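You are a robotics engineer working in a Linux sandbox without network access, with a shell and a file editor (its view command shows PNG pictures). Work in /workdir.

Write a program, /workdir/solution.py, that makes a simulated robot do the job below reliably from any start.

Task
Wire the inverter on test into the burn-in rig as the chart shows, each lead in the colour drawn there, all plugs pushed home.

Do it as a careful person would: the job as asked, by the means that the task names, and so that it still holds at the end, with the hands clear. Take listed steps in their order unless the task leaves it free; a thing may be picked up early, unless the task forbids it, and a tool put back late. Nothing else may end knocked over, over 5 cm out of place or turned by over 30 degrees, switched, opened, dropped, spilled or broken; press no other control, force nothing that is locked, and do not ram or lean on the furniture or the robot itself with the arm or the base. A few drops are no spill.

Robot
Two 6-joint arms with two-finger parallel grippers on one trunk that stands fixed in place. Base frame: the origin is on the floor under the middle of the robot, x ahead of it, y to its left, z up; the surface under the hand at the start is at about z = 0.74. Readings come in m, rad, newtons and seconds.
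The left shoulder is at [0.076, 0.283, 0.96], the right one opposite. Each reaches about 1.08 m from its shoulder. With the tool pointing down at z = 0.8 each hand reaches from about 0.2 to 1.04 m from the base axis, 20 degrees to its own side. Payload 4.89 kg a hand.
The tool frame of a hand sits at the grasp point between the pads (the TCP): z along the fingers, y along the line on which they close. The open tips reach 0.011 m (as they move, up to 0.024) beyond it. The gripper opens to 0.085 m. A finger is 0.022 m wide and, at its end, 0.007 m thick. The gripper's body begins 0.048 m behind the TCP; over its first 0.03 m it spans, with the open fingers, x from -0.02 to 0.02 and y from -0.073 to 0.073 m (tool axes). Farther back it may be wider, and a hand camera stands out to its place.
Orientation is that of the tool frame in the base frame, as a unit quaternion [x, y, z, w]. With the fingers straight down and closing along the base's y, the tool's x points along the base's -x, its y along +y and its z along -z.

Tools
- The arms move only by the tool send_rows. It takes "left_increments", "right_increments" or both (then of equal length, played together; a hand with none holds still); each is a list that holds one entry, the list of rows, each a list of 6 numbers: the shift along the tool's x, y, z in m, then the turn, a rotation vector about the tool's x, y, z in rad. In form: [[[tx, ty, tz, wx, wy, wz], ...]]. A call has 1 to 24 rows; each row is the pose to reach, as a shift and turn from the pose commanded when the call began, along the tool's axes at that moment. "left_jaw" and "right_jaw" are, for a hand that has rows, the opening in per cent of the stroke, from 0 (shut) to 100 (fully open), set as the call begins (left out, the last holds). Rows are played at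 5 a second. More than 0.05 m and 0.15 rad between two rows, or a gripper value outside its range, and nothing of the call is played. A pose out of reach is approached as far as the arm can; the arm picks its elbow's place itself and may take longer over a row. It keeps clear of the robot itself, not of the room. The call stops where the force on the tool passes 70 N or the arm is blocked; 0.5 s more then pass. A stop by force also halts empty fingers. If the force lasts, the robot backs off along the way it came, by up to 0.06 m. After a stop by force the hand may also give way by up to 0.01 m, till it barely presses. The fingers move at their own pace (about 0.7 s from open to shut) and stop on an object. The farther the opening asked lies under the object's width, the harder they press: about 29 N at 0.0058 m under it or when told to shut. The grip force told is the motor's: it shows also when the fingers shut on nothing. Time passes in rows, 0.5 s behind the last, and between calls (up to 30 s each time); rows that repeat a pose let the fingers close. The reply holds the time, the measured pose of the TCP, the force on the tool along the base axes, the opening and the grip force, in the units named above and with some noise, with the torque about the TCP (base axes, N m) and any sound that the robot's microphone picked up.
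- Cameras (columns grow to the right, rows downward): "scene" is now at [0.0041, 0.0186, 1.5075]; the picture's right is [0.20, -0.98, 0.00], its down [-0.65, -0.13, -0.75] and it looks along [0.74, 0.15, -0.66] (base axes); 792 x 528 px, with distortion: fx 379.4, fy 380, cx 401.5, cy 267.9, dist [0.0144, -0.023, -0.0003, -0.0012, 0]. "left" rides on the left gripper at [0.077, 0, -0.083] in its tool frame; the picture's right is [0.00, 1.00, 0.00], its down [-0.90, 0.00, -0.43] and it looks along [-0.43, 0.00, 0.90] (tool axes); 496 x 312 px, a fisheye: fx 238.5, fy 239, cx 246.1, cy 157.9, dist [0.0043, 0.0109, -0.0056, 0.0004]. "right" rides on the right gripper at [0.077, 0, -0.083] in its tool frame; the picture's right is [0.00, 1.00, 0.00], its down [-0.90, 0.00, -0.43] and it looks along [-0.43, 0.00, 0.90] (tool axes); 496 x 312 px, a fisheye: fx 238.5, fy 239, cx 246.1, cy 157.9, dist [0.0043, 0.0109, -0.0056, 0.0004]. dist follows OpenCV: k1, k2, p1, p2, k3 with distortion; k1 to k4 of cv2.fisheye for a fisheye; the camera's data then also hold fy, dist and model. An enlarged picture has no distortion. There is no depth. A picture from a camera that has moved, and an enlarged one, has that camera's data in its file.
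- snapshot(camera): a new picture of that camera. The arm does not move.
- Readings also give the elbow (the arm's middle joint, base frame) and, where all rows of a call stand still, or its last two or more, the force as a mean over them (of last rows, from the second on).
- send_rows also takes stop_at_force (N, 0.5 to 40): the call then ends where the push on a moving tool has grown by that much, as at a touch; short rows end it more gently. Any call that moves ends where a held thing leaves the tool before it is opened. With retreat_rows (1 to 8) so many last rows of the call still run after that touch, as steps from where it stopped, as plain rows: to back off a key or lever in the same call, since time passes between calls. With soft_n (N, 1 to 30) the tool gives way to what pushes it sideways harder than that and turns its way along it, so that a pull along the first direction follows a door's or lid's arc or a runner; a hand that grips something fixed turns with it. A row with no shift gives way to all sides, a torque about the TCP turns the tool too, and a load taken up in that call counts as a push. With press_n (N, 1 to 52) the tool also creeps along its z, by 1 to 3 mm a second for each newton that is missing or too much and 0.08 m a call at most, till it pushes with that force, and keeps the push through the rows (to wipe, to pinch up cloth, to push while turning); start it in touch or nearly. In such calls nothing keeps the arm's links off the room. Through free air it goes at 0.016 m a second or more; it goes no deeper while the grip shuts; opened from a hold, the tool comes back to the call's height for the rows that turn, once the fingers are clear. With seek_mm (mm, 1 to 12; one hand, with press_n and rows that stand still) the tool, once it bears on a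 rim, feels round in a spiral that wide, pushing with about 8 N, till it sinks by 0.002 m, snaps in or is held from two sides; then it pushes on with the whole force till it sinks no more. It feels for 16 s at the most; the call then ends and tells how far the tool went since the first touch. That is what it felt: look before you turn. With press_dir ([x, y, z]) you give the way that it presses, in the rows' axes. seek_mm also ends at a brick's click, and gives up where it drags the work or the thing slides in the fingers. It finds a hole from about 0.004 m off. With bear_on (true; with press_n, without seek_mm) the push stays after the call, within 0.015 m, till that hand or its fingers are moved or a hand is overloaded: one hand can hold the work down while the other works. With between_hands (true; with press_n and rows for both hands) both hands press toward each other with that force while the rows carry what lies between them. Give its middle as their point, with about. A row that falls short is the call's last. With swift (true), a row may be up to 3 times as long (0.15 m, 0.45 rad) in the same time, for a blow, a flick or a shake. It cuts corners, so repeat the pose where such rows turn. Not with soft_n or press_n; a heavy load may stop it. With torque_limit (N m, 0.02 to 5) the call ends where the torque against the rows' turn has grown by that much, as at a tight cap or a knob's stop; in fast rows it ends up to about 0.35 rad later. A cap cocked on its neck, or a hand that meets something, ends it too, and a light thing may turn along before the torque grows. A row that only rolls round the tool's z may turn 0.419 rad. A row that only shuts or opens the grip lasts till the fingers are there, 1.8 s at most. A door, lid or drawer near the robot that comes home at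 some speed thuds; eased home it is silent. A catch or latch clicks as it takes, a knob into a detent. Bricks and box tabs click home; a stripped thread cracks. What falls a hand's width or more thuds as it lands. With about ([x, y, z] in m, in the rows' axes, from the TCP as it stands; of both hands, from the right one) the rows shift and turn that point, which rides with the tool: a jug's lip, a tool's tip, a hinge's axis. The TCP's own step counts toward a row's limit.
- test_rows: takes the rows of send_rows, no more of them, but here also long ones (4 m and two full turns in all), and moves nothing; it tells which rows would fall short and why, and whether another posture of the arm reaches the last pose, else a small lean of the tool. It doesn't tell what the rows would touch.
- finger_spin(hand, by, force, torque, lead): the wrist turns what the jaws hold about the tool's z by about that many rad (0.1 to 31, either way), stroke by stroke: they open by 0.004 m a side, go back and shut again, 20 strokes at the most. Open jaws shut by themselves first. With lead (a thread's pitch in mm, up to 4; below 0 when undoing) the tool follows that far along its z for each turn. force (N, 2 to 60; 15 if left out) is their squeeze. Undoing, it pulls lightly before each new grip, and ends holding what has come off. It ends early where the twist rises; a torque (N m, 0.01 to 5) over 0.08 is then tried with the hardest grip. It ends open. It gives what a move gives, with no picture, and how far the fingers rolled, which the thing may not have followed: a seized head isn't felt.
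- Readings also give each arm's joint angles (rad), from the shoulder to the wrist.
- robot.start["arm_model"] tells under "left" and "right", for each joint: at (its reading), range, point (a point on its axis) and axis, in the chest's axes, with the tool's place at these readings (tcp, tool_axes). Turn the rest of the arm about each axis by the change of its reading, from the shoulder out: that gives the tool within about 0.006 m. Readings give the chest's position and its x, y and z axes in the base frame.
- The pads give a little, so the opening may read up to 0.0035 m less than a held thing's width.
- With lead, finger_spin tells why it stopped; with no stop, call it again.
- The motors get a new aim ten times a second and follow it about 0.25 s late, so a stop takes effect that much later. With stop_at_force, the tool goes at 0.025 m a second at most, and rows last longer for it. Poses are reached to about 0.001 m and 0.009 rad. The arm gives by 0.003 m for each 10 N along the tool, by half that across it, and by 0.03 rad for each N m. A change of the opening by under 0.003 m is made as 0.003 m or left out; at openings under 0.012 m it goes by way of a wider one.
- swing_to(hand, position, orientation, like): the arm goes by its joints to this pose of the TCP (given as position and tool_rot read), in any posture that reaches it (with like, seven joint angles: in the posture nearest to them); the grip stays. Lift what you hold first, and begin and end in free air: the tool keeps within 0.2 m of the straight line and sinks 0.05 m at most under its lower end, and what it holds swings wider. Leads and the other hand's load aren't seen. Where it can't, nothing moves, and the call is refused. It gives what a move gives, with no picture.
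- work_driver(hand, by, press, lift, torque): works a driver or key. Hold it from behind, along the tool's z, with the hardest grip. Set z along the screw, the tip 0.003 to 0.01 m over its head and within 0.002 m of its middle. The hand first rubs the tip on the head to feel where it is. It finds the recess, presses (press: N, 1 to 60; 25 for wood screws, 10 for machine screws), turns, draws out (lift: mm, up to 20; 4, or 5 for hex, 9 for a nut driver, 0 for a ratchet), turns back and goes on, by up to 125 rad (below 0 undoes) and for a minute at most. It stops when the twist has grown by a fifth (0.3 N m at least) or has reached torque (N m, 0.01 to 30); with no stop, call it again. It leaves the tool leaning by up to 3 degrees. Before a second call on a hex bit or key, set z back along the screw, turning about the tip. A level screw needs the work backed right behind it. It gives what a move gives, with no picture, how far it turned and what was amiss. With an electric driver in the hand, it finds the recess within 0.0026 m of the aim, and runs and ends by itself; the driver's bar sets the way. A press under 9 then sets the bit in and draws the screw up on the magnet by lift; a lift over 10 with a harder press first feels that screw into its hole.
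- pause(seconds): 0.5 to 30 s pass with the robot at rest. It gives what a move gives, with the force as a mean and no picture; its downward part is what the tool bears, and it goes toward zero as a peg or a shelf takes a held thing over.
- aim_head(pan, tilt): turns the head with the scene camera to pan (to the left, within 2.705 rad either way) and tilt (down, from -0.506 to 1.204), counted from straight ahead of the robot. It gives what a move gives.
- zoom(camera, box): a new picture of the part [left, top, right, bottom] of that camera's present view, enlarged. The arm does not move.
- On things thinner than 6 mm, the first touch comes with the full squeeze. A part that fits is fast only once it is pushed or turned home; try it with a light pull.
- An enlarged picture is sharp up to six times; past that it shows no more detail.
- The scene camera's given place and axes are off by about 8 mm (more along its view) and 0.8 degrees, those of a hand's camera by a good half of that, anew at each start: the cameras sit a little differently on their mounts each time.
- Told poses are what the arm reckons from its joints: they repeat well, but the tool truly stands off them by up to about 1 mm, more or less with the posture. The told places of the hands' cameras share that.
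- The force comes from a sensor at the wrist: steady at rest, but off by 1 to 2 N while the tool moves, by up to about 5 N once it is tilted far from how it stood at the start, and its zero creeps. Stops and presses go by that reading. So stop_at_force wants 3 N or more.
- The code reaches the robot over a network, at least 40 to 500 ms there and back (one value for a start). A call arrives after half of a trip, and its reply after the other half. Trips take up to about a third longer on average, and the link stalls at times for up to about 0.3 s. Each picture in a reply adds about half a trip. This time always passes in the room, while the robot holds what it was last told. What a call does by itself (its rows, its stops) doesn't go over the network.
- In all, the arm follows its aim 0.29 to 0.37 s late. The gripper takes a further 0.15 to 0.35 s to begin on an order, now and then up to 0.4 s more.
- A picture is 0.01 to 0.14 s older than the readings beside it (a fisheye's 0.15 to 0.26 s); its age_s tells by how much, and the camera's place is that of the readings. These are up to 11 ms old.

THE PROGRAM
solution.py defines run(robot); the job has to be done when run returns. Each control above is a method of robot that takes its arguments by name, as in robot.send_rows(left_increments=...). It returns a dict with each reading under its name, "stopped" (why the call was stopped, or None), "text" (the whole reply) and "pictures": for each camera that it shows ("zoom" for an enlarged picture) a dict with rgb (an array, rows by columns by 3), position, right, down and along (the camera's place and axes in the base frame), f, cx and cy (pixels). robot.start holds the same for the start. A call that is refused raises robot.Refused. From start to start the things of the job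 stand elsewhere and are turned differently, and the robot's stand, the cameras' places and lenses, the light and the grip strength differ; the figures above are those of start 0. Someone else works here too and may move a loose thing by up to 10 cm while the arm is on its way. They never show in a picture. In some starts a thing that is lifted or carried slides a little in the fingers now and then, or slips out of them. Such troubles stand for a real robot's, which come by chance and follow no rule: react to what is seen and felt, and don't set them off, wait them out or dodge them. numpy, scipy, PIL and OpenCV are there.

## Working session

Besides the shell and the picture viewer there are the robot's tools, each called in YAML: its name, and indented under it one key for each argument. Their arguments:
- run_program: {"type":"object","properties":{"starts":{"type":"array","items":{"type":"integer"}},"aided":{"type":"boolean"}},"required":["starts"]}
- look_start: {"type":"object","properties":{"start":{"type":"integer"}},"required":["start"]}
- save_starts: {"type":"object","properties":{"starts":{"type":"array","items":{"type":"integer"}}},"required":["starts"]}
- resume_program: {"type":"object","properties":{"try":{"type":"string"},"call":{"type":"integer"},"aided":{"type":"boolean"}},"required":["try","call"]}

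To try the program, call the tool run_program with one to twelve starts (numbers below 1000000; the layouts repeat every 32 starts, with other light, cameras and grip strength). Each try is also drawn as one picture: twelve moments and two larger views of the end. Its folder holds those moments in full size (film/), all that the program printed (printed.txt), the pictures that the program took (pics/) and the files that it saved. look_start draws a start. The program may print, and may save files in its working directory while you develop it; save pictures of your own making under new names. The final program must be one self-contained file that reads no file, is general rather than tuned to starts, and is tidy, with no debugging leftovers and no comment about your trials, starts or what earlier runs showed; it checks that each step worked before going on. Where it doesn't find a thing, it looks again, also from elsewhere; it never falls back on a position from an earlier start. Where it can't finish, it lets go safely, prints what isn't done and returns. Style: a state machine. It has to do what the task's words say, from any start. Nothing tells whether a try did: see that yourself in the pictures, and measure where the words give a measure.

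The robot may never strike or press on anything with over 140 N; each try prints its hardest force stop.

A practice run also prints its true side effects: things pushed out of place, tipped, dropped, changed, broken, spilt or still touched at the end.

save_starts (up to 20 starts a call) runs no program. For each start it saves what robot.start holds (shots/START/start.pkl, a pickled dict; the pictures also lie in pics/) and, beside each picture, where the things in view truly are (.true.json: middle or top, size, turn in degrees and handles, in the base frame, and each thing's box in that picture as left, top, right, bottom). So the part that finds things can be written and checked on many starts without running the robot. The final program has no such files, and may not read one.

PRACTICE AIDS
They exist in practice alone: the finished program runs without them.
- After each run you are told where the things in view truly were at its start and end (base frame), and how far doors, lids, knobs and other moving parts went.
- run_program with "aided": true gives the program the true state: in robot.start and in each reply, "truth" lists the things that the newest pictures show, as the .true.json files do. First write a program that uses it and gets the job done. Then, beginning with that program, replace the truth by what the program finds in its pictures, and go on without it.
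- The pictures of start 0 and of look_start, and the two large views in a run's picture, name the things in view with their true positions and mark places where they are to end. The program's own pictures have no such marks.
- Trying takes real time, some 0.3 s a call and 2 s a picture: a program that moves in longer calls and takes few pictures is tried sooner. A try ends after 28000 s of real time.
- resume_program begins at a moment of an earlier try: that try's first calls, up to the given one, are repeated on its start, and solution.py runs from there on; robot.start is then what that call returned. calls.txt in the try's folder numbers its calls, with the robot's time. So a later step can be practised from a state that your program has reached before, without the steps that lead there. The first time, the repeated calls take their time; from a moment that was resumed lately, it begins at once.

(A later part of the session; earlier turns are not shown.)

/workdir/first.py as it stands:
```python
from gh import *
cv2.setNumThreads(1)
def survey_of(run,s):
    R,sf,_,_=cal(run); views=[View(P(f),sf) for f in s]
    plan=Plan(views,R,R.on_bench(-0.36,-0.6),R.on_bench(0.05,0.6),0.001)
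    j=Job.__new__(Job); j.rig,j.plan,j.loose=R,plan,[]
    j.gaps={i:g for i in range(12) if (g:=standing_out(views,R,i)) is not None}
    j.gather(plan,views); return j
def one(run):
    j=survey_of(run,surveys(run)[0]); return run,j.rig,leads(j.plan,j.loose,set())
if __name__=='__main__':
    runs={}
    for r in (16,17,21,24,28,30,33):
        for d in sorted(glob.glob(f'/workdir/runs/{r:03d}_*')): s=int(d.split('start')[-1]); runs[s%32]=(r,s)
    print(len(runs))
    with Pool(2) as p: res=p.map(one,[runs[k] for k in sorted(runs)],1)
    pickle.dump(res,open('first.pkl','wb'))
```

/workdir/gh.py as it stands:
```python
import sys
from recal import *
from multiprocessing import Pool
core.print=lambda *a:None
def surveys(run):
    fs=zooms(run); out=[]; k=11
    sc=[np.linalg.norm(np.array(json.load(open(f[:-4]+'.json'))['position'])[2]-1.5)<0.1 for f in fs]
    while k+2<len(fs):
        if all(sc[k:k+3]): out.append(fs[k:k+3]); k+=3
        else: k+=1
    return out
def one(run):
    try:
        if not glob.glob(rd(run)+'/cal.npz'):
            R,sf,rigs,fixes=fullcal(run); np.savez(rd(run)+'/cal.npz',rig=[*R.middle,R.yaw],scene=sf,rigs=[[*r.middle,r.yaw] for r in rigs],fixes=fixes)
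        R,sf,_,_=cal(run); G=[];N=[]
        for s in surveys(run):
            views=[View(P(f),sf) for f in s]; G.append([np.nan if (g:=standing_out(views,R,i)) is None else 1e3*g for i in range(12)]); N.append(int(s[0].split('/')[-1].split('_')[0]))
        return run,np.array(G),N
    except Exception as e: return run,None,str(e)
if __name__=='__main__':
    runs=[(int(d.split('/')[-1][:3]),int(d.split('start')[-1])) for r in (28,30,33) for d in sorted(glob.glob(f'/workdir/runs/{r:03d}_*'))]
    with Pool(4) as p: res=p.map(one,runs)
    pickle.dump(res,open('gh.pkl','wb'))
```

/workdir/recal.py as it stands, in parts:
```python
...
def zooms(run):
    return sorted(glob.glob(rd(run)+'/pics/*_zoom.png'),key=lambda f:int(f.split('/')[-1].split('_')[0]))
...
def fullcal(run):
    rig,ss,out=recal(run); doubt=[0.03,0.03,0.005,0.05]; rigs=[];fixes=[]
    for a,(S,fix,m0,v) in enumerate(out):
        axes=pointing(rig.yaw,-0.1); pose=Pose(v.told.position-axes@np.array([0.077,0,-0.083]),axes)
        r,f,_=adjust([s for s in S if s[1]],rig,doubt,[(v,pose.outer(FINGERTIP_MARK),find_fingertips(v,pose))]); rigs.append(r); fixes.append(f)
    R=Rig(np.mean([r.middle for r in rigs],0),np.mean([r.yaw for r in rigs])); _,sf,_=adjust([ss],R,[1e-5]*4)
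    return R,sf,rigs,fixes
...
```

run_program:
  starts: [178,180,182,183,185,186,187,188,189,191,195,207]

```text
start 178: the program ran to its end; ended at 1167 s after 452 calls; force stops 0; side effects: none; picture: runs/039_start178/film.png
truly, at the start (base frame, m): red test lead middle [0.616, 0.333, 0.743]; red banana plug middle [0.699, 0.412, 0.746], turned -63.0 degrees; red banana plug middle [0.729, 0.355, 0.746], turned -63.0 degrees; black test lead middle [0.575, 0.209, 0.742]; black banana plug middle [0.685, 0.242, 0.746], turned -89.0 degrees; black banana plug middle [0.686, 0.178, 0.746], turned -89.0 degrees; red test lead middle [0.64, 0.098, 0.743]; red banana plug middle [0.752, 0.125, 0.746], turned -93.0 degrees; red banana plug middle [0.749, 0.061, 0.746], turned -93.0 degrees; brown test lead middle [0.61, -0.105, 0.744]; brown banana plug middle [0.721, -0.063, 0.746], turned -82.0 degrees; brown banana plug middle [0.719, -0.133, 0.746], turned -87.0 degrees; blue test lead middle [0.692, -0.042, 0.743]; blue banana plug middle [0.798, 0.003, 0.746], turned -83.0 degrees; blue banana plug middle [0.805, -0.061, 0.746], turned -83.0 degrees; green test lead middle [0.59, -0.258, 0.743]
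truly, at the end (base frame, m): red test lead middle [0.716, 0.304, 0.761]; red banana plug middle [0.821, 0.374, 0.782], turned -90.0 degrees; red banana plug middle [0.821, 0.233, 0.782], turned -90.0 degrees; black test lead middle [0.724, 0.218, 0.764]; black banana plug middle [0.821, 0.324, 0.782], turned -90.0 degrees; black banana plug middle [0.821, 0.111, 0.782], turned -90.0 degrees; red test lead middle [0.714, 0.125, 0.761]; red banana plug middle [0.821, 0.185, 0.782], turned -90.0 degrees; red banana plug middle [0.821, 0.065, 0.782], turned -90.0 degrees; brown test lead middle [0.719, -0.088, 0.76]; brown banana plug middle [0.821, -0.001, 0.782], turned -90.0 degrees; brown banana plug middle [0.821, -0.171, 0.782], turned -90.0 degrees; blue test lead middle [0.719, -0.131, 0.762]; blue banana plug middle [0.821, -0.047, 0.782], turned -90.0 degrees; blue banana plug middle [0.821, -0.221, 0.782], turned -90.0 degrees; green test lead middle [0.718, -0.183, 0.764]
inverter DC-: no room to grip the plug, drawing it clear
load N: no room to grip the plug, drawing it clear
inverter EARTH: no room to grip the plug, drawing it clear
All six leads are in.

start 180: the program ran to its end; ended at 1076 s after 434 calls; force stops 0; side effects: none; picture: runs/039_start180/film.png
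truly, at the start (base frame, m): red test lead middle [0.568, 0.227, 0.742]; red banana plug middle [0.681, 0.257, 0.746], turned -91.0 degrees; red banana plug middle [0.676, 0.19, 0.746], turned -92.0 degrees; black test lead middle [0.669, 0.171, 0.743]; black banana plug middle [0.783, 0.174, 0.746], turned -105.0 degrees; black banana plug middle [0.767, 0.112, 0.746], turned -105.0 degrees; red test lead middle [0.676, 0.002, 0.743]; red banana plug middle [0.79, 0.021, 0.746], turned -97.0 degrees; red banana plug middle [0.782, -0.043, 0.746], turned -97.0 degrees; brown test lead middle [0.622, -0.239, 0.743]; brown banana plug middle [0.735, -0.259, 0.746], turned -116.0 degrees; brown banana plug middle [0.706, -0.317, 0.746], turned -116.0 degrees; blue test lead middle [0.667, -0.105, 0.743]; blue banana plug middle [0.781, -0.098, 0.746], turned -103.0 degrees; blue banana plug middle [0.767, -0.16, 0.746], turned -103.0 degrees; green test lead middle [0.625, -0.472, 0.743]
truly, at the end (base frame, m): red test lead middle [0.716, 0.154, 0.761]; red banana plug middle [0.821, 0.224, 0.782], turned -90.0 degrees; red banana plug middle [0.821, 0.083, 0.782], turned -90.0 degrees; black test lead middle [0.724, 0.069, 0.764]; black banana plug middle [0.821, 0.174, 0.782], turned -90.0 degrees; black banana plug middle [0.821, -0.039, 0.782], turned -90.0 degrees; red test lead middle [0.715, -0.024, 0.761]; red banana plug middle [0.821, 0.035, 0.782], turned -90.0 degrees; red banana plug middle [0.821, -0.085, 0.782], turned -90.0 degrees; brown test lead middle [0.721, -0.25, 0.762]; brown banana plug middle [0.821, -0.151, 0.782], turned -90.0 degrees; brown banana plug middle [0.821, -0.321, 0.782], turned -90.0 degrees; blue test lead middle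 [0.72, -0.273, 0.763]; blue banana plug middle [0.821, -0.197, 0.782], turned -90.0 degrees; blue banana plug middle [0.821, -0.371, 0.782], turned -91.0 degrees; green test lead middle [0.718, -0.332, 0.766]
inverter N: no room to grip the plug, drawing it clear
ammeter IN: no room to grip the plug, drawing it clear
All six leads are in.

start 182: the program ran to its end; ended at 978 s after 398 calls; force stops 0; side effects: none; picture: runs/039_start182/film.png
truly, at the start (base frame, m): red test lead middle [0.602, 0.486, 0.743]; red banana plug middle [0.716, 0.473, 0.746], turned -113.0 degrees; red banana plug middle [0.691, 0.414, 0.746], turned -113.0 degrees; black test lead middle [0.653, 0.302, 0.743]; black banana plug middle [0.752, 0.359, 0.746], turned -77.0 degrees; black banana plug middle [0.767, 0.297, 0.746], turned -77.0 degrees; red test lead middle [0.616, 0.139, 0.743]; red banana plug middle [0.708, 0.209, 0.746], turned -69.0 degrees; red banana plug middle [0.731, 0.149, 0.746], turned -69.0 degrees; brown test lead middle [0.65, -0.119, 0.744]; brown banana plug middle [0.744, -0.056, 0.746], turned -70.0 degrees; brown banana plug middle [0.764, -0.111, 0.746], turned -76.0 degrees; blue test lead middle [0.65, -0.012, 0.743]; blue banana plug middle [0.737, 0.062, 0.746], turned -66.0 degrees; blue banana plug middle [0.763, 0.004, 0.746], turned -66.0 degrees; green test lead middle [0.672, -0.19, 0.743]
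truly, at the end (base frame, m): red test lead middle [0.716, 0.352, 0.761]; red banana plug middle [0.821, 0.424, 0.782], turned -90.0 degrees; red banana plug middle [0.821, 0.283, 0.782], turned -90.0 degrees; black test lead middle [0.724, 0.268, 0.764]; black banana plug middle [0.821, 0.374, 0.782], turned -90.0 degrees; black banana plug middle [0.821, 0.161, 0.782], turned -90.0 degrees; red test lead middle [0.715, 0.174, 0.761]; red banana plug middle [0.821, 0.235, 0.782], turned -90.0 degrees; red banana plug middle [0.821, 0.115, 0.782], turned -90.0 degrees; brown test lead middle [0.721, -0.05, 0.762]; brown banana plug middle [0.821, 0.049, 0.782], turned -90.0 degrees; brown banana plug middle [0.821, -0.121, 0.782], turned -90.0 degrees; blue test lead middle [0.72, -0.074, 0.763]; blue banana plug middle [0.821, 0.003, 0.782], turned -90.0 degrees; blue banana plug middle [0.821, -0.171, 0.782], turned -90.0 degrees; green test lead middle [0.718, -0.131, 0.765]
All six leads are in.

start 183: the program ran to its end; ended at 1060 s after 415 calls; force stops 0; side effects: none; picture: runs/039_start183/film.png
truly, at the start (base frame, m): red test lead middle [0.609, 0.233, 0.743]; red banana plug middle [0.694, 0.31, 0.746], turned -65.0 degrees; red banana plug middle [0.722, 0.252, 0.746], turned -65.0 degrees; black test lead middle [0.595, 0.19, 0.745]; black banana plug middle [0.707, 0.167, 0.746], turned -113.0 degrees; black banana plug middle [0.68, 0.117, 0.746], turned -115.0 degrees; red test lead middle [0.61, 0.047, 0.743]; red banana plug middle [0.723, 0.067, 0.746], turned -97.0 degrees; red banana plug middle [0.716, 0.003, 0.746], turned -97.0 degrees; brown test lead middle [0.643, -0.254, 0.743]; brown banana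 plug middle [0.746, -0.203, 0.746], turned -80.0 degrees; brown banana plug middle [0.757, -0.266, 0.746], turned -80.0 degrees; blue test lead middle [0.637, -0.153, 0.743]; blue banana plug middle [0.727, -0.081, 0.746], turned -68.0 degrees; blue banana plug middle [0.751, -0.141, 0.746], turned -68.0 degrees; green test lead middle [0.622, -0.381, 0.743]
truly, at the end (base frame, m): red test lead middle [0.716, 0.202, 0.761]; red banana plug middle [0.821, 0.274, 0.782], turned -90.0 degrees; red banana plug middle [0.821, 0.133, 0.782], turned -90.0 degrees; black test lead middle [0.724, 0.117, 0.764]; black banana plug middle [0.821, 0.224, 0.782], turned -90.0 degrees; black banana plug middle [0.821, 0.011, 0.782], turned -90.0 degrees; red test lead middle [0.714, 0.027, 0.761]; red banana plug middle [0.821, 0.085, 0.782], turned -90.0 degrees; red banana plug middle [0.821, -0.035, 0.782], turned -90.0 degrees; brown test lead middle [0.721, -0.2, 0.762]; brown banana plug middle [0.821, -0.101, 0.782], turned -90.0 degrees; brown banana plug middle [0.821, -0.271, 0.782], turned -90.0 degrees; blue test lead middle [0.72, -0.223, 0.763]; blue banana plug middle [0.821, -0.147, 0.782], turned -90.0 degrees; blue banana plug middle [0.821, -0.321, 0.782], turned -90.0 degrees; green test lead middle [0.718, -0.283, 0.766]
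All six leads are in.

start 185: the program ran to its end; ended at 1120 s after 441 calls; force stops 0; side effects: none; picture: runs/039_start185/film.png
truly, at the start (base frame, m): red test lead middle [0.591, 0.28, 0.743]; red banana plug middle [0.662, 0.37, 0.746], turned -54.0 degrees; red banana plug middle [0.699, 0.319, 0.746], turned -54.0 degrees; black test lead middle [0.555, 0.126, 0.741]; black banana plug middle [0.65, 0.192, 0.746], turned -72.0 degrees; black banana plug middle [0.671, 0.123, 0.746], turned -75.0 degrees; red test lead middle [0.658, 0.136, 0.743]; red banana plug middle [0.763, 0.183, 0.746], turned -82.0 degrees; red banana plug middle [0.772, 0.12, 0.746], turned -82.0 degrees; brown test lead middle [0.652, -0.137, 0.743]; brown banana plug middle [0.765, -0.117, 0.746], turned -96.0 degrees; brown banana plug middle [0.758, -0.181, 0.746], turned -96.0 degrees; blue test lead middle [0.636, 0.006, 0.743]; blue banana plug middle [0.75, 0.001, 0.746], turned -108.0 degrees; blue banana plug middle [0.73, -0.059, 0.746], turned -108.0 degrees; green test lead middle [0.675, -0.283, 0.743]
truly, at the end (base frame, m): red test lead middle [0.716, 0.302, 0.761]; red banana plug middle [0.821, 0.374, 0.782], turned -90.0 degrees; red banana plug middle [0.821, 0.233, 0.782], turned -90.0 degrees; black test lead middle [0.723, 0.219, 0.767]; black banana plug middle [0.821, 0.324, 0.782], turned -90.0 degrees; black banana plug middle [0.821, 0.111, 0.782], turned -90.0 degrees; red test lead middle [0.715, 0.127, 0.761]; red banana plug middle [0.821, 0.185, 0.782], turned -90.0 degrees; red banana plug middle [0.821, 0.065, 0.782], turned -90.0 degrees; brown test lead middle [0.722, -0.098, 0.759]; brown banana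 plug middle [0.821, -0.001, 0.782], turned -90.0 degrees; brown banana plug middle [0.821, -0.171, 0.782], turned -90.0 degrees; blue test lead middle [0.72, -0.123, 0.762]; blue banana plug middle [0.821, -0.047, 0.782], turned -90.0 degrees; blue banana plug middle [0.821, -0.221, 0.782], turned -90.0 degrees; green test lead middle [0.721, -0.193, 0.761]
inverter EARTH: the fingers came down on something
inverter L: the plug is not quite home
All six leads are in.

start 186: the program ran to its end; ended at 1075 s after 406 calls; force stops 0; side effects: none; picture: runs/039_start186/film.png
truly, at the start (base frame, m): red test lead middle [0.589, 0.199, 0.743]; red banana plug middle [0.675, 0.274, 0.746], turned -65.0 degrees; red banana plug middle [0.702, 0.216, 0.746], turned -65.0 degrees; black test lead middle [0.54, 0.044, 0.743]; black banana plug middle [0.63, 0.116, 0.746], turned -67.0 degrees; black banana plug middle [0.653, 0.057, 0.746], turned -66.0 degrees; red test lead middle [0.544, -0.032, 0.743]; red banana plug middle [0.659, -0.02, 0.746], turned -100.0 degrees; red banana plug middle [0.647, -0.083, 0.746], turned -101.0 degrees; brown test lead middle [0.594, -0.247, 0.743]; brown banana plug middle [0.71, -0.258, 0.746], turned -114.0 degrees; brown banana plug middle [0.683, -0.317, 0.746], turned -109.0 degrees; blue test lead middle [0.569, -0.213, 0.744]; blue banana plug middle [0.668, -0.152, 0.746], turned -75.0 degrees; blue banana plug middle [0.683, -0.214, 0.746], turned -75.0 degrees; green test lead middle [0.578, -0.387, 0.743]
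truly, at the end (base frame, m): red test lead middle [0.666, 0.152, 0.761]; red banana plug middle [0.771, 0.224, 0.782], turned -90.0 degrees; red banana plug middle [0.771, 0.083, 0.782], turned -90.0 degrees; black test lead middle [0.676, 0.067, 0.761]; black banana plug middle [0.771, 0.174, 0.782], turned -90.0 degrees; black banana plug middle [0.771, -0.039, 0.782], turned -91.0 degrees; red test lead middle [0.664, -0.024, 0.761]; red banana plug middle [0.771, 0.035, 0.782], turned -90.0 degrees; red banana plug middle [0.771, -0.085, 0.782], turned -90.0 degrees; brown test lead middle [0.67, -0.249, 0.762]; brown banana plug middle [0.771, -0.151, 0.782], turned -90.0 degrees; brown banana plug middle [0.771, -0.321, 0.782], turned -90.0 degrees; blue test lead middle [0.67, -0.272, 0.763]; blue banana plug middle [0.771, -0.197, 0.782], turned -90.0 degrees; blue banana plug middle [0.77, -0.371, 0.782], turned -91.0 degrees; green test lead middle [0.668, -0.333, 0.766]
All six leads are in.

start 187: the program ran to its end; ended at 1319 s after 460 calls; force stops 0; side effects: none; picture: runs/039_start187/film.png
truly, at the start (base frame, m): red test lead middle [0.613, 0.361, 0.743]; red banana plug middle [0.727, 0.374, 0.746], turned -100.0 degrees; red banana plug middle [0.717, 0.311, 0.746], turned -100.0 degrees; black test lead middle [0.566, 0.226, 0.743]; black banana plug middle [0.676, 0.258, 0.746], turned -90.0 degrees; black banana plug middle [0.676, 0.194, 0.746], turned -90.0 degrees; red test lead middle [0.601, 0.071, 0.743]; red banana plug middle [0.685, 0.15, 0.746], turned -63.0 degrees; red banana plug middle [0.714, 0.093, 0.746], turned -63.0 degrees; brown test lead middle [0.583, -0.201, 0.743]; brown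 banana plug middle [0.663, -0.119, 0.746], turned -60.0 degrees; brown banana plug middle [0.694, -0.174, 0.746], turned -60.0 degrees; blue test lead middle [0.632, -0.029, 0.743]; blue banana plug middle [0.737, 0.017, 0.746], turned -83.0 degrees; blue banana plug middle [0.745, -0.047, 0.746], turned -83.0 degrees; green test lead middle [0.554, -0.274, 0.744]
truly, at the end (base frame, m): red test lead middle [0.666, 0.303, 0.761]; red banana plug middle [0.771, 0.374, 0.782], turned -90.0 degrees; red banana plug middle [0.771, 0.233, 0.782], turned -90.0 degrees; black test lead middle [0.674, 0.218, 0.766]; black banana plug middle [0.771, 0.324, 0.782], turned -90.0 degrees; black banana plug middle [0.771, 0.111, 0.782], turned -90.0 degrees; red test lead middle [0.665, 0.124, 0.761]; red banana plug middle [0.771, 0.185, 0.782], turned -90.0 degrees; red banana plug middle [0.771, 0.065, 0.782], turned -90.0 degrees; brown test lead middle [0.67, -0.097, 0.762]; brown banana plug middle [0.771, -0.001, 0.782], turned -90.0 degrees; brown banana plug middle [0.771, -0.171, 0.782], turned -90.0 degrees; blue test lead middle [0.67, -0.121, 0.764]; blue banana plug middle [0.771, -0.047, 0.782], turned -90.0 degrees; blue banana plug middle [0.771, -0.221, 0.782], turned -90.0 degrees; green test lead middle [0.668, -0.182, 0.766]
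inverter N: no room to grip the plug, drawing it clear
supply -: no room to grip the plug, drawing it clear
inverter DC-: no room to grip the plug, drawing it clear
All six leads are in.

start 188: the program ran to its end; ended at 1246 s after 426 calls; force stops 0; side effects: none; picture: runs/039_start188/film.png
truly, at the start (base frame, m): red test lead middle [0.592, 0.409, 0.743]; red banana plug middle [0.706, 0.418, 0.746], turned -102.0 degrees; red banana plug middle [0.693, 0.355, 0.746], turned -102.0 degrees; black test lead middle [0.668, 0.292, 0.743]; black banana plug middle [0.779, 0.266, 0.746], turned -119.0 degrees; black banana plug middle [0.748, 0.211, 0.746], turned -119.0 degrees; red test lead middle [0.585, 0.086, 0.742]; red banana plug middle [0.694, 0.123, 0.746], turned -88.0 degrees; red banana plug middle [0.696, 0.059, 0.746], turned -88.0 degrees; brown test lead middle [0.641, -0.126, 0.744]; brown banana plug middle [0.754, -0.101, 0.746], turned -95.0 degrees; brown banana plug middle [0.747, -0.166, 0.746], turned -91.0 degrees; blue test lead middle [0.679, 0.007, 0.743]; blue banana plug middle [0.779, 0.064, 0.746], turned -76.0 degrees; blue banana plug middle [0.794, 0.002, 0.746], turned -76.0 degrees; green test lead middle [0.599, -0.191, 0.744]
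truly, at the end (base frame, m): red test lead middle [0.716, 0.304, 0.761]; red banana plug middle [0.821, 0.374, 0.782], turned -90.0 degrees; red banana plug middle [0.821, 0.233, 0.782], turned -90.0 degrees; black test lead middle [0.724, 0.218, 0.764]; black banana plug middle [0.821, 0.324, 0.782], turned -90.0 degrees; black banana plug middle [0.821, 0.111, 0.782], turned -90.0 degrees; red test lead middle [0.714, 0.124, 0.761]; red banana plug middle [0.821, 0.185, 0.782], turned -90.0 degrees; red banana plug middle [0.821, 0.065, 0.782], turned -90.0 degrees; brown test lead middle [0.72, -0.08, 0.764]; brown banana plug middle [0.821, -0.001, 0.782], turned -90.0 degrees; brown banana plug middle [0.821, -0.171, 0.782], turned -90.0 degrees; blue test lead middle [0.729, -0.109, 0.767]; blue banana plug middle [0.821, -0.047, 0.782], turned -90.0 degrees; blue banana plug middle [0.821, -0.221, 0.782], turned -90.0 degrees; green test lead middle [0.72, -0.181, 0.763]
inverter N: no room to grip the plug, drawing it clear
All six leads are in.

start 189: the program ran to its end; ended at 1260 s after 469 calls; force stops 0; side effects: none; picture: runs/039_start189/film.png
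truly, at the start (base frame, m): red test lead middle [0.689, 0.349, 0.743]; red banana plug middle [0.797, 0.389, 0.746], turned -86.0 degrees; red banana plug middle [0.801, 0.325, 0.746], turned -86.0 degrees; black test lead middle [0.641, 0.158, 0.744]; black banana plug middle [0.748, 0.207, 0.746], turned -79.0 degrees; black banana plug middle [0.752, 0.145, 0.746], turned -81.0 degrees; red test lead middle [0.687, 0.08, 0.743]; red banana plug middle [0.8, 0.093, 0.746], turned -105.0 degrees; red banana plug middle [0.79, 0.029, 0.746], turned -100.0 degrees; brown test lead middle [0.68, -0.139, 0.743]; brown banana plug middle [0.792, -0.118, 0.746], turned -96.0 degrees; brown banana plug middle [0.786, -0.182, 0.746], turned -96.0 degrees; blue test lead middle [0.682, -0.021, 0.743]; blue banana plug middle [0.797, -0.019, 0.746], turned -105.0 degrees; blue banana plug middle [0.78, -0.081, 0.746], turned -105.0 degrees; green test lead middle [0.685, -0.281, 0.743]
truly, at the end (base frame, m): red test lead middle [0.766, 0.254, 0.761]; red banana plug middle [0.871, 0.324, 0.782], turned -90.0 degrees; red banana plug middle [0.871, 0.183, 0.782], turned -90.0 degrees; black test lead middle [0.774, 0.168, 0.764]; black banana plug middle [0.871, 0.274, 0.782], turned -90.0 degrees; black banana plug middle [0.871, 0.061, 0.782], turned -90.0 degrees; red test lead middle [0.764, 0.073, 0.761]; red banana plug middle [0.871, 0.135, 0.782], turned -90.0 degrees; red banana plug middle [0.871, 0.015, 0.782], turned -90.0 degrees; brown test lead middle [0.769, -0.137, 0.76]; brown banana plug middle [0.871, -0.051, 0.782], turned -90.0 degrees; brown banana plug middle [0.871, -0.221, 0.782], turned -90.0 degrees; blue test lead middle [0.805,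 -0.207, 0.773]; blue banana plug middle [0.871, -0.097, 0.782], turned -90.0 degrees; blue banana plug middle [0.871, -0.271, 0.782], turned -90.0 degrees; green test lead middle [0.769, -0.233, 0.762]
load N: no room to grip the plug, drawing it clear
load N: no room to grip the plug, drawing it clear
load N: the plug is not quite home
All six leads are in.

start 191: the program ran to its end; ended at 1689 s after 560 calls; force stops 0; side effects: none; picture: runs/039_start191/film.png
truly, at the start (base frame, m): red test lead middle [0.654, 0.324, 0.744]; red banana plug middle [0.761, 0.383, 0.746], turned -75.0 degrees; red banana plug middle [0.76, 0.319, 0.746], turned -75.0 degrees; black test lead middle [0.644, 0.229, 0.744]; black banana plug middle [0.748, 0.241, 0.746], turned -105.0 degrees; black banana plug middle [0.755, 0.176, 0.746], turned -101.0 degrees; red test lead middle [0.707, 0.135, 0.743]; red banana plug middle [0.823, 0.124, 0.746], turned -115.0 degrees; red banana plug middle [0.796, 0.066, 0.746], turned -115.0 degrees; brown test lead middle [0.719, -0.13, 0.744]; brown banana plug middle [0.832, -0.149, 0.746], turned -115.0 degrees; brown banana plug middle [0.804, -0.206, 0.746], turned -116.0 degrees; blue test lead middle [0.69, -0.039, 0.744]; blue banana plug middle [0.802, 0.005, 0.746], turned -84.0 degrees; blue banana plug middle [0.797, -0.06, 0.746], turned -82.0 degrees; green test lead middle [0.649, -0.339, 0.743]
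truly, at the end (base frame, m): red test lead middle [0.801, 0.225, 0.78]; red banana plug middle [0.871, 0.323, 0.782], turned -89.0 degrees; red banana plug middle [0.871, 0.183, 0.782], turned -90.0 degrees; black test lead middle [0.777, 0.155, 0.765]; black banana plug middle [0.871, 0.274, 0.782], turned -90.0 degrees; black banana plug middle [0.871, 0.061, 0.782], turned -90.0 degrees; red test lead middle [0.765, 0.07, 0.761]; red banana plug middle [0.871, 0.135, 0.782], turned -90.0 degrees; red banana plug middle [0.871, 0.015, 0.782], turned -90.0 degrees; brown test lead middle [0.769, -0.136, 0.76]; brown banana plug middle [0.871, -0.051, 0.782], turned -90.0 degrees; brown banana plug middle [0.871, -0.221, 0.782], turned -90.0 degrees; blue test lead middle [0.768, -0.184, 0.763]; blue banana plug middle [0.871, -0.097, 0.782], turned -90.0 degrees; blue banana plug middle [0.871, -0.271, 0.782], turned -90.0 degrees; green test lead middle [0.769, -0.232, 0.761]
inverter L: no room to grip the plug, drawing it clear
load L: the plug is not quite home
load N: no room to grip the plug, drawing it clear
load N: the plug is not quite home
ammeter IN: no room to grip the plug, drawing it clear
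ammeter IN: no room to grip the plug, drawing it clear
ammeter IN: no room to grip the plug, drawing it clear
ammeter IN: no room to grip the plug as it stands
ammeter IN: no room to grip the plug, drawing it clear
All six leads are in.

start 195: the program ran to its end; ended at 1112 s after 442 calls; force stops 0; side effects: none; picture: runs/039_start195/film.png
truly, at the start (base frame, m): red test lead middle [0.601, 0.242, 0.743]; red banana plug middle [0.693, 0.31, 0.746], turned -71.0 degrees; red banana plug middle [0.715, 0.25, 0.746], turned -72.0 degrees; black test lead middle [0.546, 0.149, 0.743]; black banana plug middle [0.661, 0.141, 0.746], turned -104.0 degrees; black banana plug middle [0.641, 0.1, 0.746], turned -103.0 degrees; red test lead middle [0.616, -0.004, 0.743]; red banana plug middle [0.714, 0.056, 0.746], turned -75.0 degrees; red banana plug middle [0.731, -0.006, 0.746], turned -75.0 degrees; brown test lead middle [0.558, -0.184, 0.744]; brown banana plug middle [0.669, -0.207, 0.746], turned -117.0 degrees; brown banana plug middle [0.642, -0.263, 0.746], turned -120.0 degrees; blue test lead middle [0.576, -0.107, 0.744]; blue banana plug middle [0.681, -0.059, 0.746], turned -80.0 degrees; blue banana plug middle [0.689, -0.123, 0.746], turned -84.0 degrees; green test lead middle [0.544, -0.398, 0.743]
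truly, at the end (base frame, m): red test lead middle [0.666, 0.202, 0.76]; red banana plug middle [0.771, 0.274, 0.782], turned -90.0 degrees; red banana plug middle [0.771, 0.133, 0.782], turned -90.0 degrees; black test lead middle [0.674, 0.117, 0.766]; black banana plug middle [0.771, 0.224, 0.782], turned -90.0 degrees; black banana plug middle [0.771, 0.011, 0.782], turned -90.0 degrees; red test lead middle [0.664, 0.024, 0.761]; red banana plug middle [0.771, 0.085, 0.782], turned -90.0 degrees; red banana plug middle [0.771, -0.035, 0.782], turned -90.0 degrees; brown test lead middle [0.675, -0.203, 0.761]; brown banana plug middle [0.771, -0.101, 0.782], turned -90.0 degrees; brown banana plug middle [0.771, -0.271, 0.782], turned -90.0 degrees; blue test lead middle [0.694, -0.248, 0.769]; blue banana plug middle [0.771, -0.147, 0.782], turned -89.0 degrees; blue banana plug middle [0.771, -0.321, 0.782], turned -90.0 degrees; green test lead middle [0.675, -0.302, 0.761]
supply -: no room to grip the plug, drawing it clear
load N: no room to grip the plug, drawing it clear
load N: the fingers came down on something
All six leads are in.

start 207: the program ran to its end; ended at 2041 s after 687 calls; force stops 0; side effects: none; picture: runs/039_start207/film.png
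truly, at the start (base frame, m): red test lead middle [0.618, 0.308, 0.743]; red banana plug middle [0.727, 0.344, 0.746], turned -88.0 degrees; red banana plug middle [0.729, 0.28, 0.746], turned -88.0 degrees; black test lead middle [0.583, 0.137, 0.742]; black banana plug middle [0.698, 0.146, 0.746], turned -102.0 degrees; black banana plug middle [0.684, 0.084, 0.746], turned -102.0 degrees; red test lead middle [0.677, 0.114, 0.745]; red banana plug middle [0.786, 0.133, 0.746], turned -93.0 degrees; red banana plug middle [0.783, 0.069, 0.746], turned -93.0 degrees; brown test lead middle [0.636, -0.191, 0.744]; brown banana plug middle [0.747, -0.142, 0.746], turned -80.0 degrees; brown banana plug middle [0.741, -0.2, 0.746], turned -76.0 degrees; blue test lead middle [0.667, 0.001, 0.743]; blue banana plug middle [0.782, 0.0, 0.746], turned -106.0 degrees; blue banana plug middle [0.764, -0.061, 0.746], turned -106.0 degrees; green test lead middle [0.648, -0.276, 0.744]
truly, at the end (base frame, m): red test lead middle [0.716, 0.254, 0.761]; red banana plug middle [0.821, 0.324, 0.782], turned -90.0 degrees; red banana plug middle [0.821, 0.183, 0.782], turned -90.0 degrees; black test lead middle [0.726, 0.167, 0.761]; black banana plug middle [0.821, 0.274, 0.782], turned -90.0 degrees; black banana plug middle [0.821, 0.061, 0.782], turned -90.0 degrees; red test lead middle [0.715, 0.08, 0.764]; red banana plug middle [0.821, 0.135, 0.782], turned -90.0 degrees; red banana plug middle [0.821, 0.015, 0.782], turned -90.0 degrees; brown test lead middle [0.697, -0.118, 0.758]; brown banana plug middle [0.821, -0.051, 0.782], turned -90.0 degrees; brown banana plug middle [0.691, -0.077, 0.752], turned -10.0 degrees; blue test lead middle [0.719, -0.172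, 0.767]; blue banana plug middle [0.821, -0.097, 0.782], turned -90.0 degrees; blue banana plug middle [0.821, -0.271, 0.782], turned -90.0 degrees; green test lead middle [0.72, -0.226, 0.765]
inverter L: no room to grip the plug, drawing it clear
load L: no room to grip the plug, drawing it clear
inverter N: no room to grip the plug, drawing it clear
load N: the plug is not quite home
supply -: no room to grip the plug, drawing it clear
load L: no room to grip the plug, drawing it clear
inverter L: no room to grip the plug, drawing it clear
load L: no room to grip the plug, drawing it clear
load L: the plug has turned in the fingers
load L: the hand's camera does not find the plug where it was seen
load L: the hand's camera does not find the plug where it was seen
load L: the hand's camera does not find the plug where it was seen
load L: the hand's camera does not find the plug where it was seen
load L: the hand's camera does not find the plug where it was seen
load L: the hand's camera does not find the plug where it was seen
load L: the hand's camera does not find the plug where it was seen
load L: the hand's camera does not find the plug where it was seen
load L: the hand's camera does not find the plug where it was seen
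load L: the hand's camera does not find the plug where it was seen
load L: the hand's camera does not find the plug where it was seen
load L: the hand's camera does not find the plug where it was seen
Not plugged home: load L
```

```bash
cd /workdir && cat seq.py | head -30; cat > t207.py <<'E'
from first import *
run=(39,207)
if not glob.glob(rd(run)+'/cal.npz'):
    R,sf,rigs,fixes=fullcal(run); np.savez(rd(run)+'/cal.npz',rig=[*R.middle,R.yaw],scene=sf,rigs=[[*r.middle,r.yaw] for r in rigs],fixes=fixes)
R,sf,rigs,fixes=cal(run); S=surveys(run); fs=zooms(run)
for s in S:
    j=survey_of(run,s)
    print(s[0].split('/')[-1][:4],sorted(j.gaps),[(p.middle[:2].round(3).tolist(),round(np.degrees(p.yaw))) for p in j.loose if p.colour=='brown'])
E
python t207.py
```

```text
import sys
from recal import *
core.print=lambda *a:None
run=tuple(map(int,sys.argv[1].split(':'))); R,sf,rigs,fixes=fullcal(run)
np.savez(rd(run)+'/cal.npz',rig=[*R.middle,R.yaw],scene=sf,rigs=[[*r.middle,r.yaw] for r in rigs],fixes=fixes)
y0,y1=map(float,sys.argv[2].split(',')); ims=[]
for n in map(int,sys.argv[3:]):
    views=[View(byn(run,k),sf) for k in (n,n+1,n+2)]
    ys=np.arange(y0,y1,-0.0008); xs=np.arange(0.05,-0.27,-0.0008)
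    pts=R.on_bench(xs[:,None,None],ys[None,:,None],BODY_RADIUS)
    rgb=views[0].sample(pts)
    for v in views[1:]: rgb=np.where(np.isnan(rgb),v.sample(pts),rgb)
    im=np.clip(np.nan_to_num(rgb)*200,0,255).astype(np.uint8).copy()
    cv2.putText(im,str(n),(3,390),0,0.7,(255,255,0),2); ims.append(im)
show(ims)
049_ [] [([0.746, -0.143], 10), ([0.74, -0.201], 15)]
088_ [11] [([0.741, -0.203], 22), ([0.746, -0.142], 11)]
127_ [8, 11] [([0.746, -0.14], 10), ([0.786, -0.139], 26)]
148_ [8, 11] [([0.676, -0.109], 24), ([0.785, -0.14], 17)]
170_ [8, 11] [([0.719, -0.122], 54), ([0.676, -0.105], 42)]
203_ [8, 10, 11] [([0.719, -0.122], 54), ([0.692, -0.115], 48)]
222_ [8, 10, 11] [([0.719, -0.122], 54), ([0.691, -0.113], 47)]
258_ [7, 8, 10, 11] [([0.691, -0.113], 47), ([0.719, -0.122], 54)]
280_ [7, 8, 10, 11] [([0.691, -0.113], 47), ([0.719, -0.122], 54)]
313_ [3, 7, 8, 10, 11] [([0.691, -0.113], 47), ([0.719, -0.122], 54)]
345_ [3, 5, 7, 8, 10, 11] [([0.691, -0.113], 47), ([0.719, -0.122], 54)]
374_ [0, 3, 5, 7, 8, 10, 11] [([0.691, -0.113], 47), ([0.719, -0.122], 54)]
406_ [0, 2, 3, 5, 7, 8, 10, 11] [([0.691, -0.113], 47), ([0.719, -0.122], 54)]
436_ [0, 2, 3, 4, 5, 7, 8, 10, 11] [([0.691, -0.113], 47), ([0.719, -0.122], 54)]
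454_ [0, 2, 3, 4, 5, 7, 8, 10, 11] [([0.691, -0.113], 47), ([0.719, -0.122], 54)]
483_ [0, 1, 2, 3, 4, 5, 7, 8, 10, 11] [([0.691, -0.113], 47), ([0.719, -0.122], 54)]
503_ [0, 1, 2, 3, 4, 5, 7, 8, 10, 11] [([0.684, -0.106], 50), ([0.705, -0.098], 54)]
521_ [0, 1, 2, 3, 4, 5, 7, 8, 10, 11] [([0.678, -0.028], 62), ([0.721, -0.087], 64)]
551_ [0, 1, 2, 3, 4, 5, 6, 7, 8, 10, 11] [([0.723, -0.089], 71)]
569_ [0, 1, 2, 3, 4, 5, 6, 7, 8, 10, 11] [([0.74, -0.079], 78)]
592_ [0, 1, 2, 3, 4, 5, 6, 7, 8, 10, 11] [([0.757, -0.079], 81)]
599_ [0, 1, 2, 3, 4, 5, 6, 7, 8, 10, 11] [([0.757, -0.08], 81)]
615_ [0, 1, 2, 3, 4, 5, 6, 7, 8, 10, 11] [([0.755, -0.077], 79)]
629_ [0, 1, 2, 3, 4, 5, 6, 7, 8, 10, 11] [([0.755, -0.077], 79)]
642_ [0, 1, 2, 3, 4, 5, 6, 7, 8, 10, 11] [([0.748, -0.077], 85)]
656_ [0, 1, 2, 3, 4, 5, 6, 7, 8, 10, 11] [([0.748, -0.08], 84)]
671_ [0, 1, 2, 3, 4, 5, 6, 7, 8, 10, 11] [([0.738, -0.083], 77)]
678_ [0, 1, 2, 3, 4, 5, 6, 7, 8, 10, 11] [([0.738, -0.083], 77)]
692_ [0, 1, 2, 3, 4, 5, 6, 7, 8, 10, 11] [([0.738, -0.083], 77)]
705_ [0, 1, 2, 3, 4, 5, 6, 7, 8, 10, 11] [([0.737, -0.083], 77)]
719_ [0, 1, 2, 3, 4, 5, 6, 7, 8, 10, 11] [([0.729, -0.081], 77)]
732_ [0, 1, 2, 3, 4, 5, 6, 7, 8, 10, 11] [([0.729, -0.081], 77)]
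748_ [0, 1, 2, 3, 4, 5, 6, 7, 8, 10, 11] [([0.697, -0.078], 95)]
```

```bash
cd /workdir && python seq.py 39:207 0.13,-0.33 49 127 148 170 203 258 483 503 521 551 569 592 && cp v/a.png v/b.png && python seq.py 39:207 0.13,-0.33 599 615 642 656 671 705 719 748
```

```text
(no output)
```

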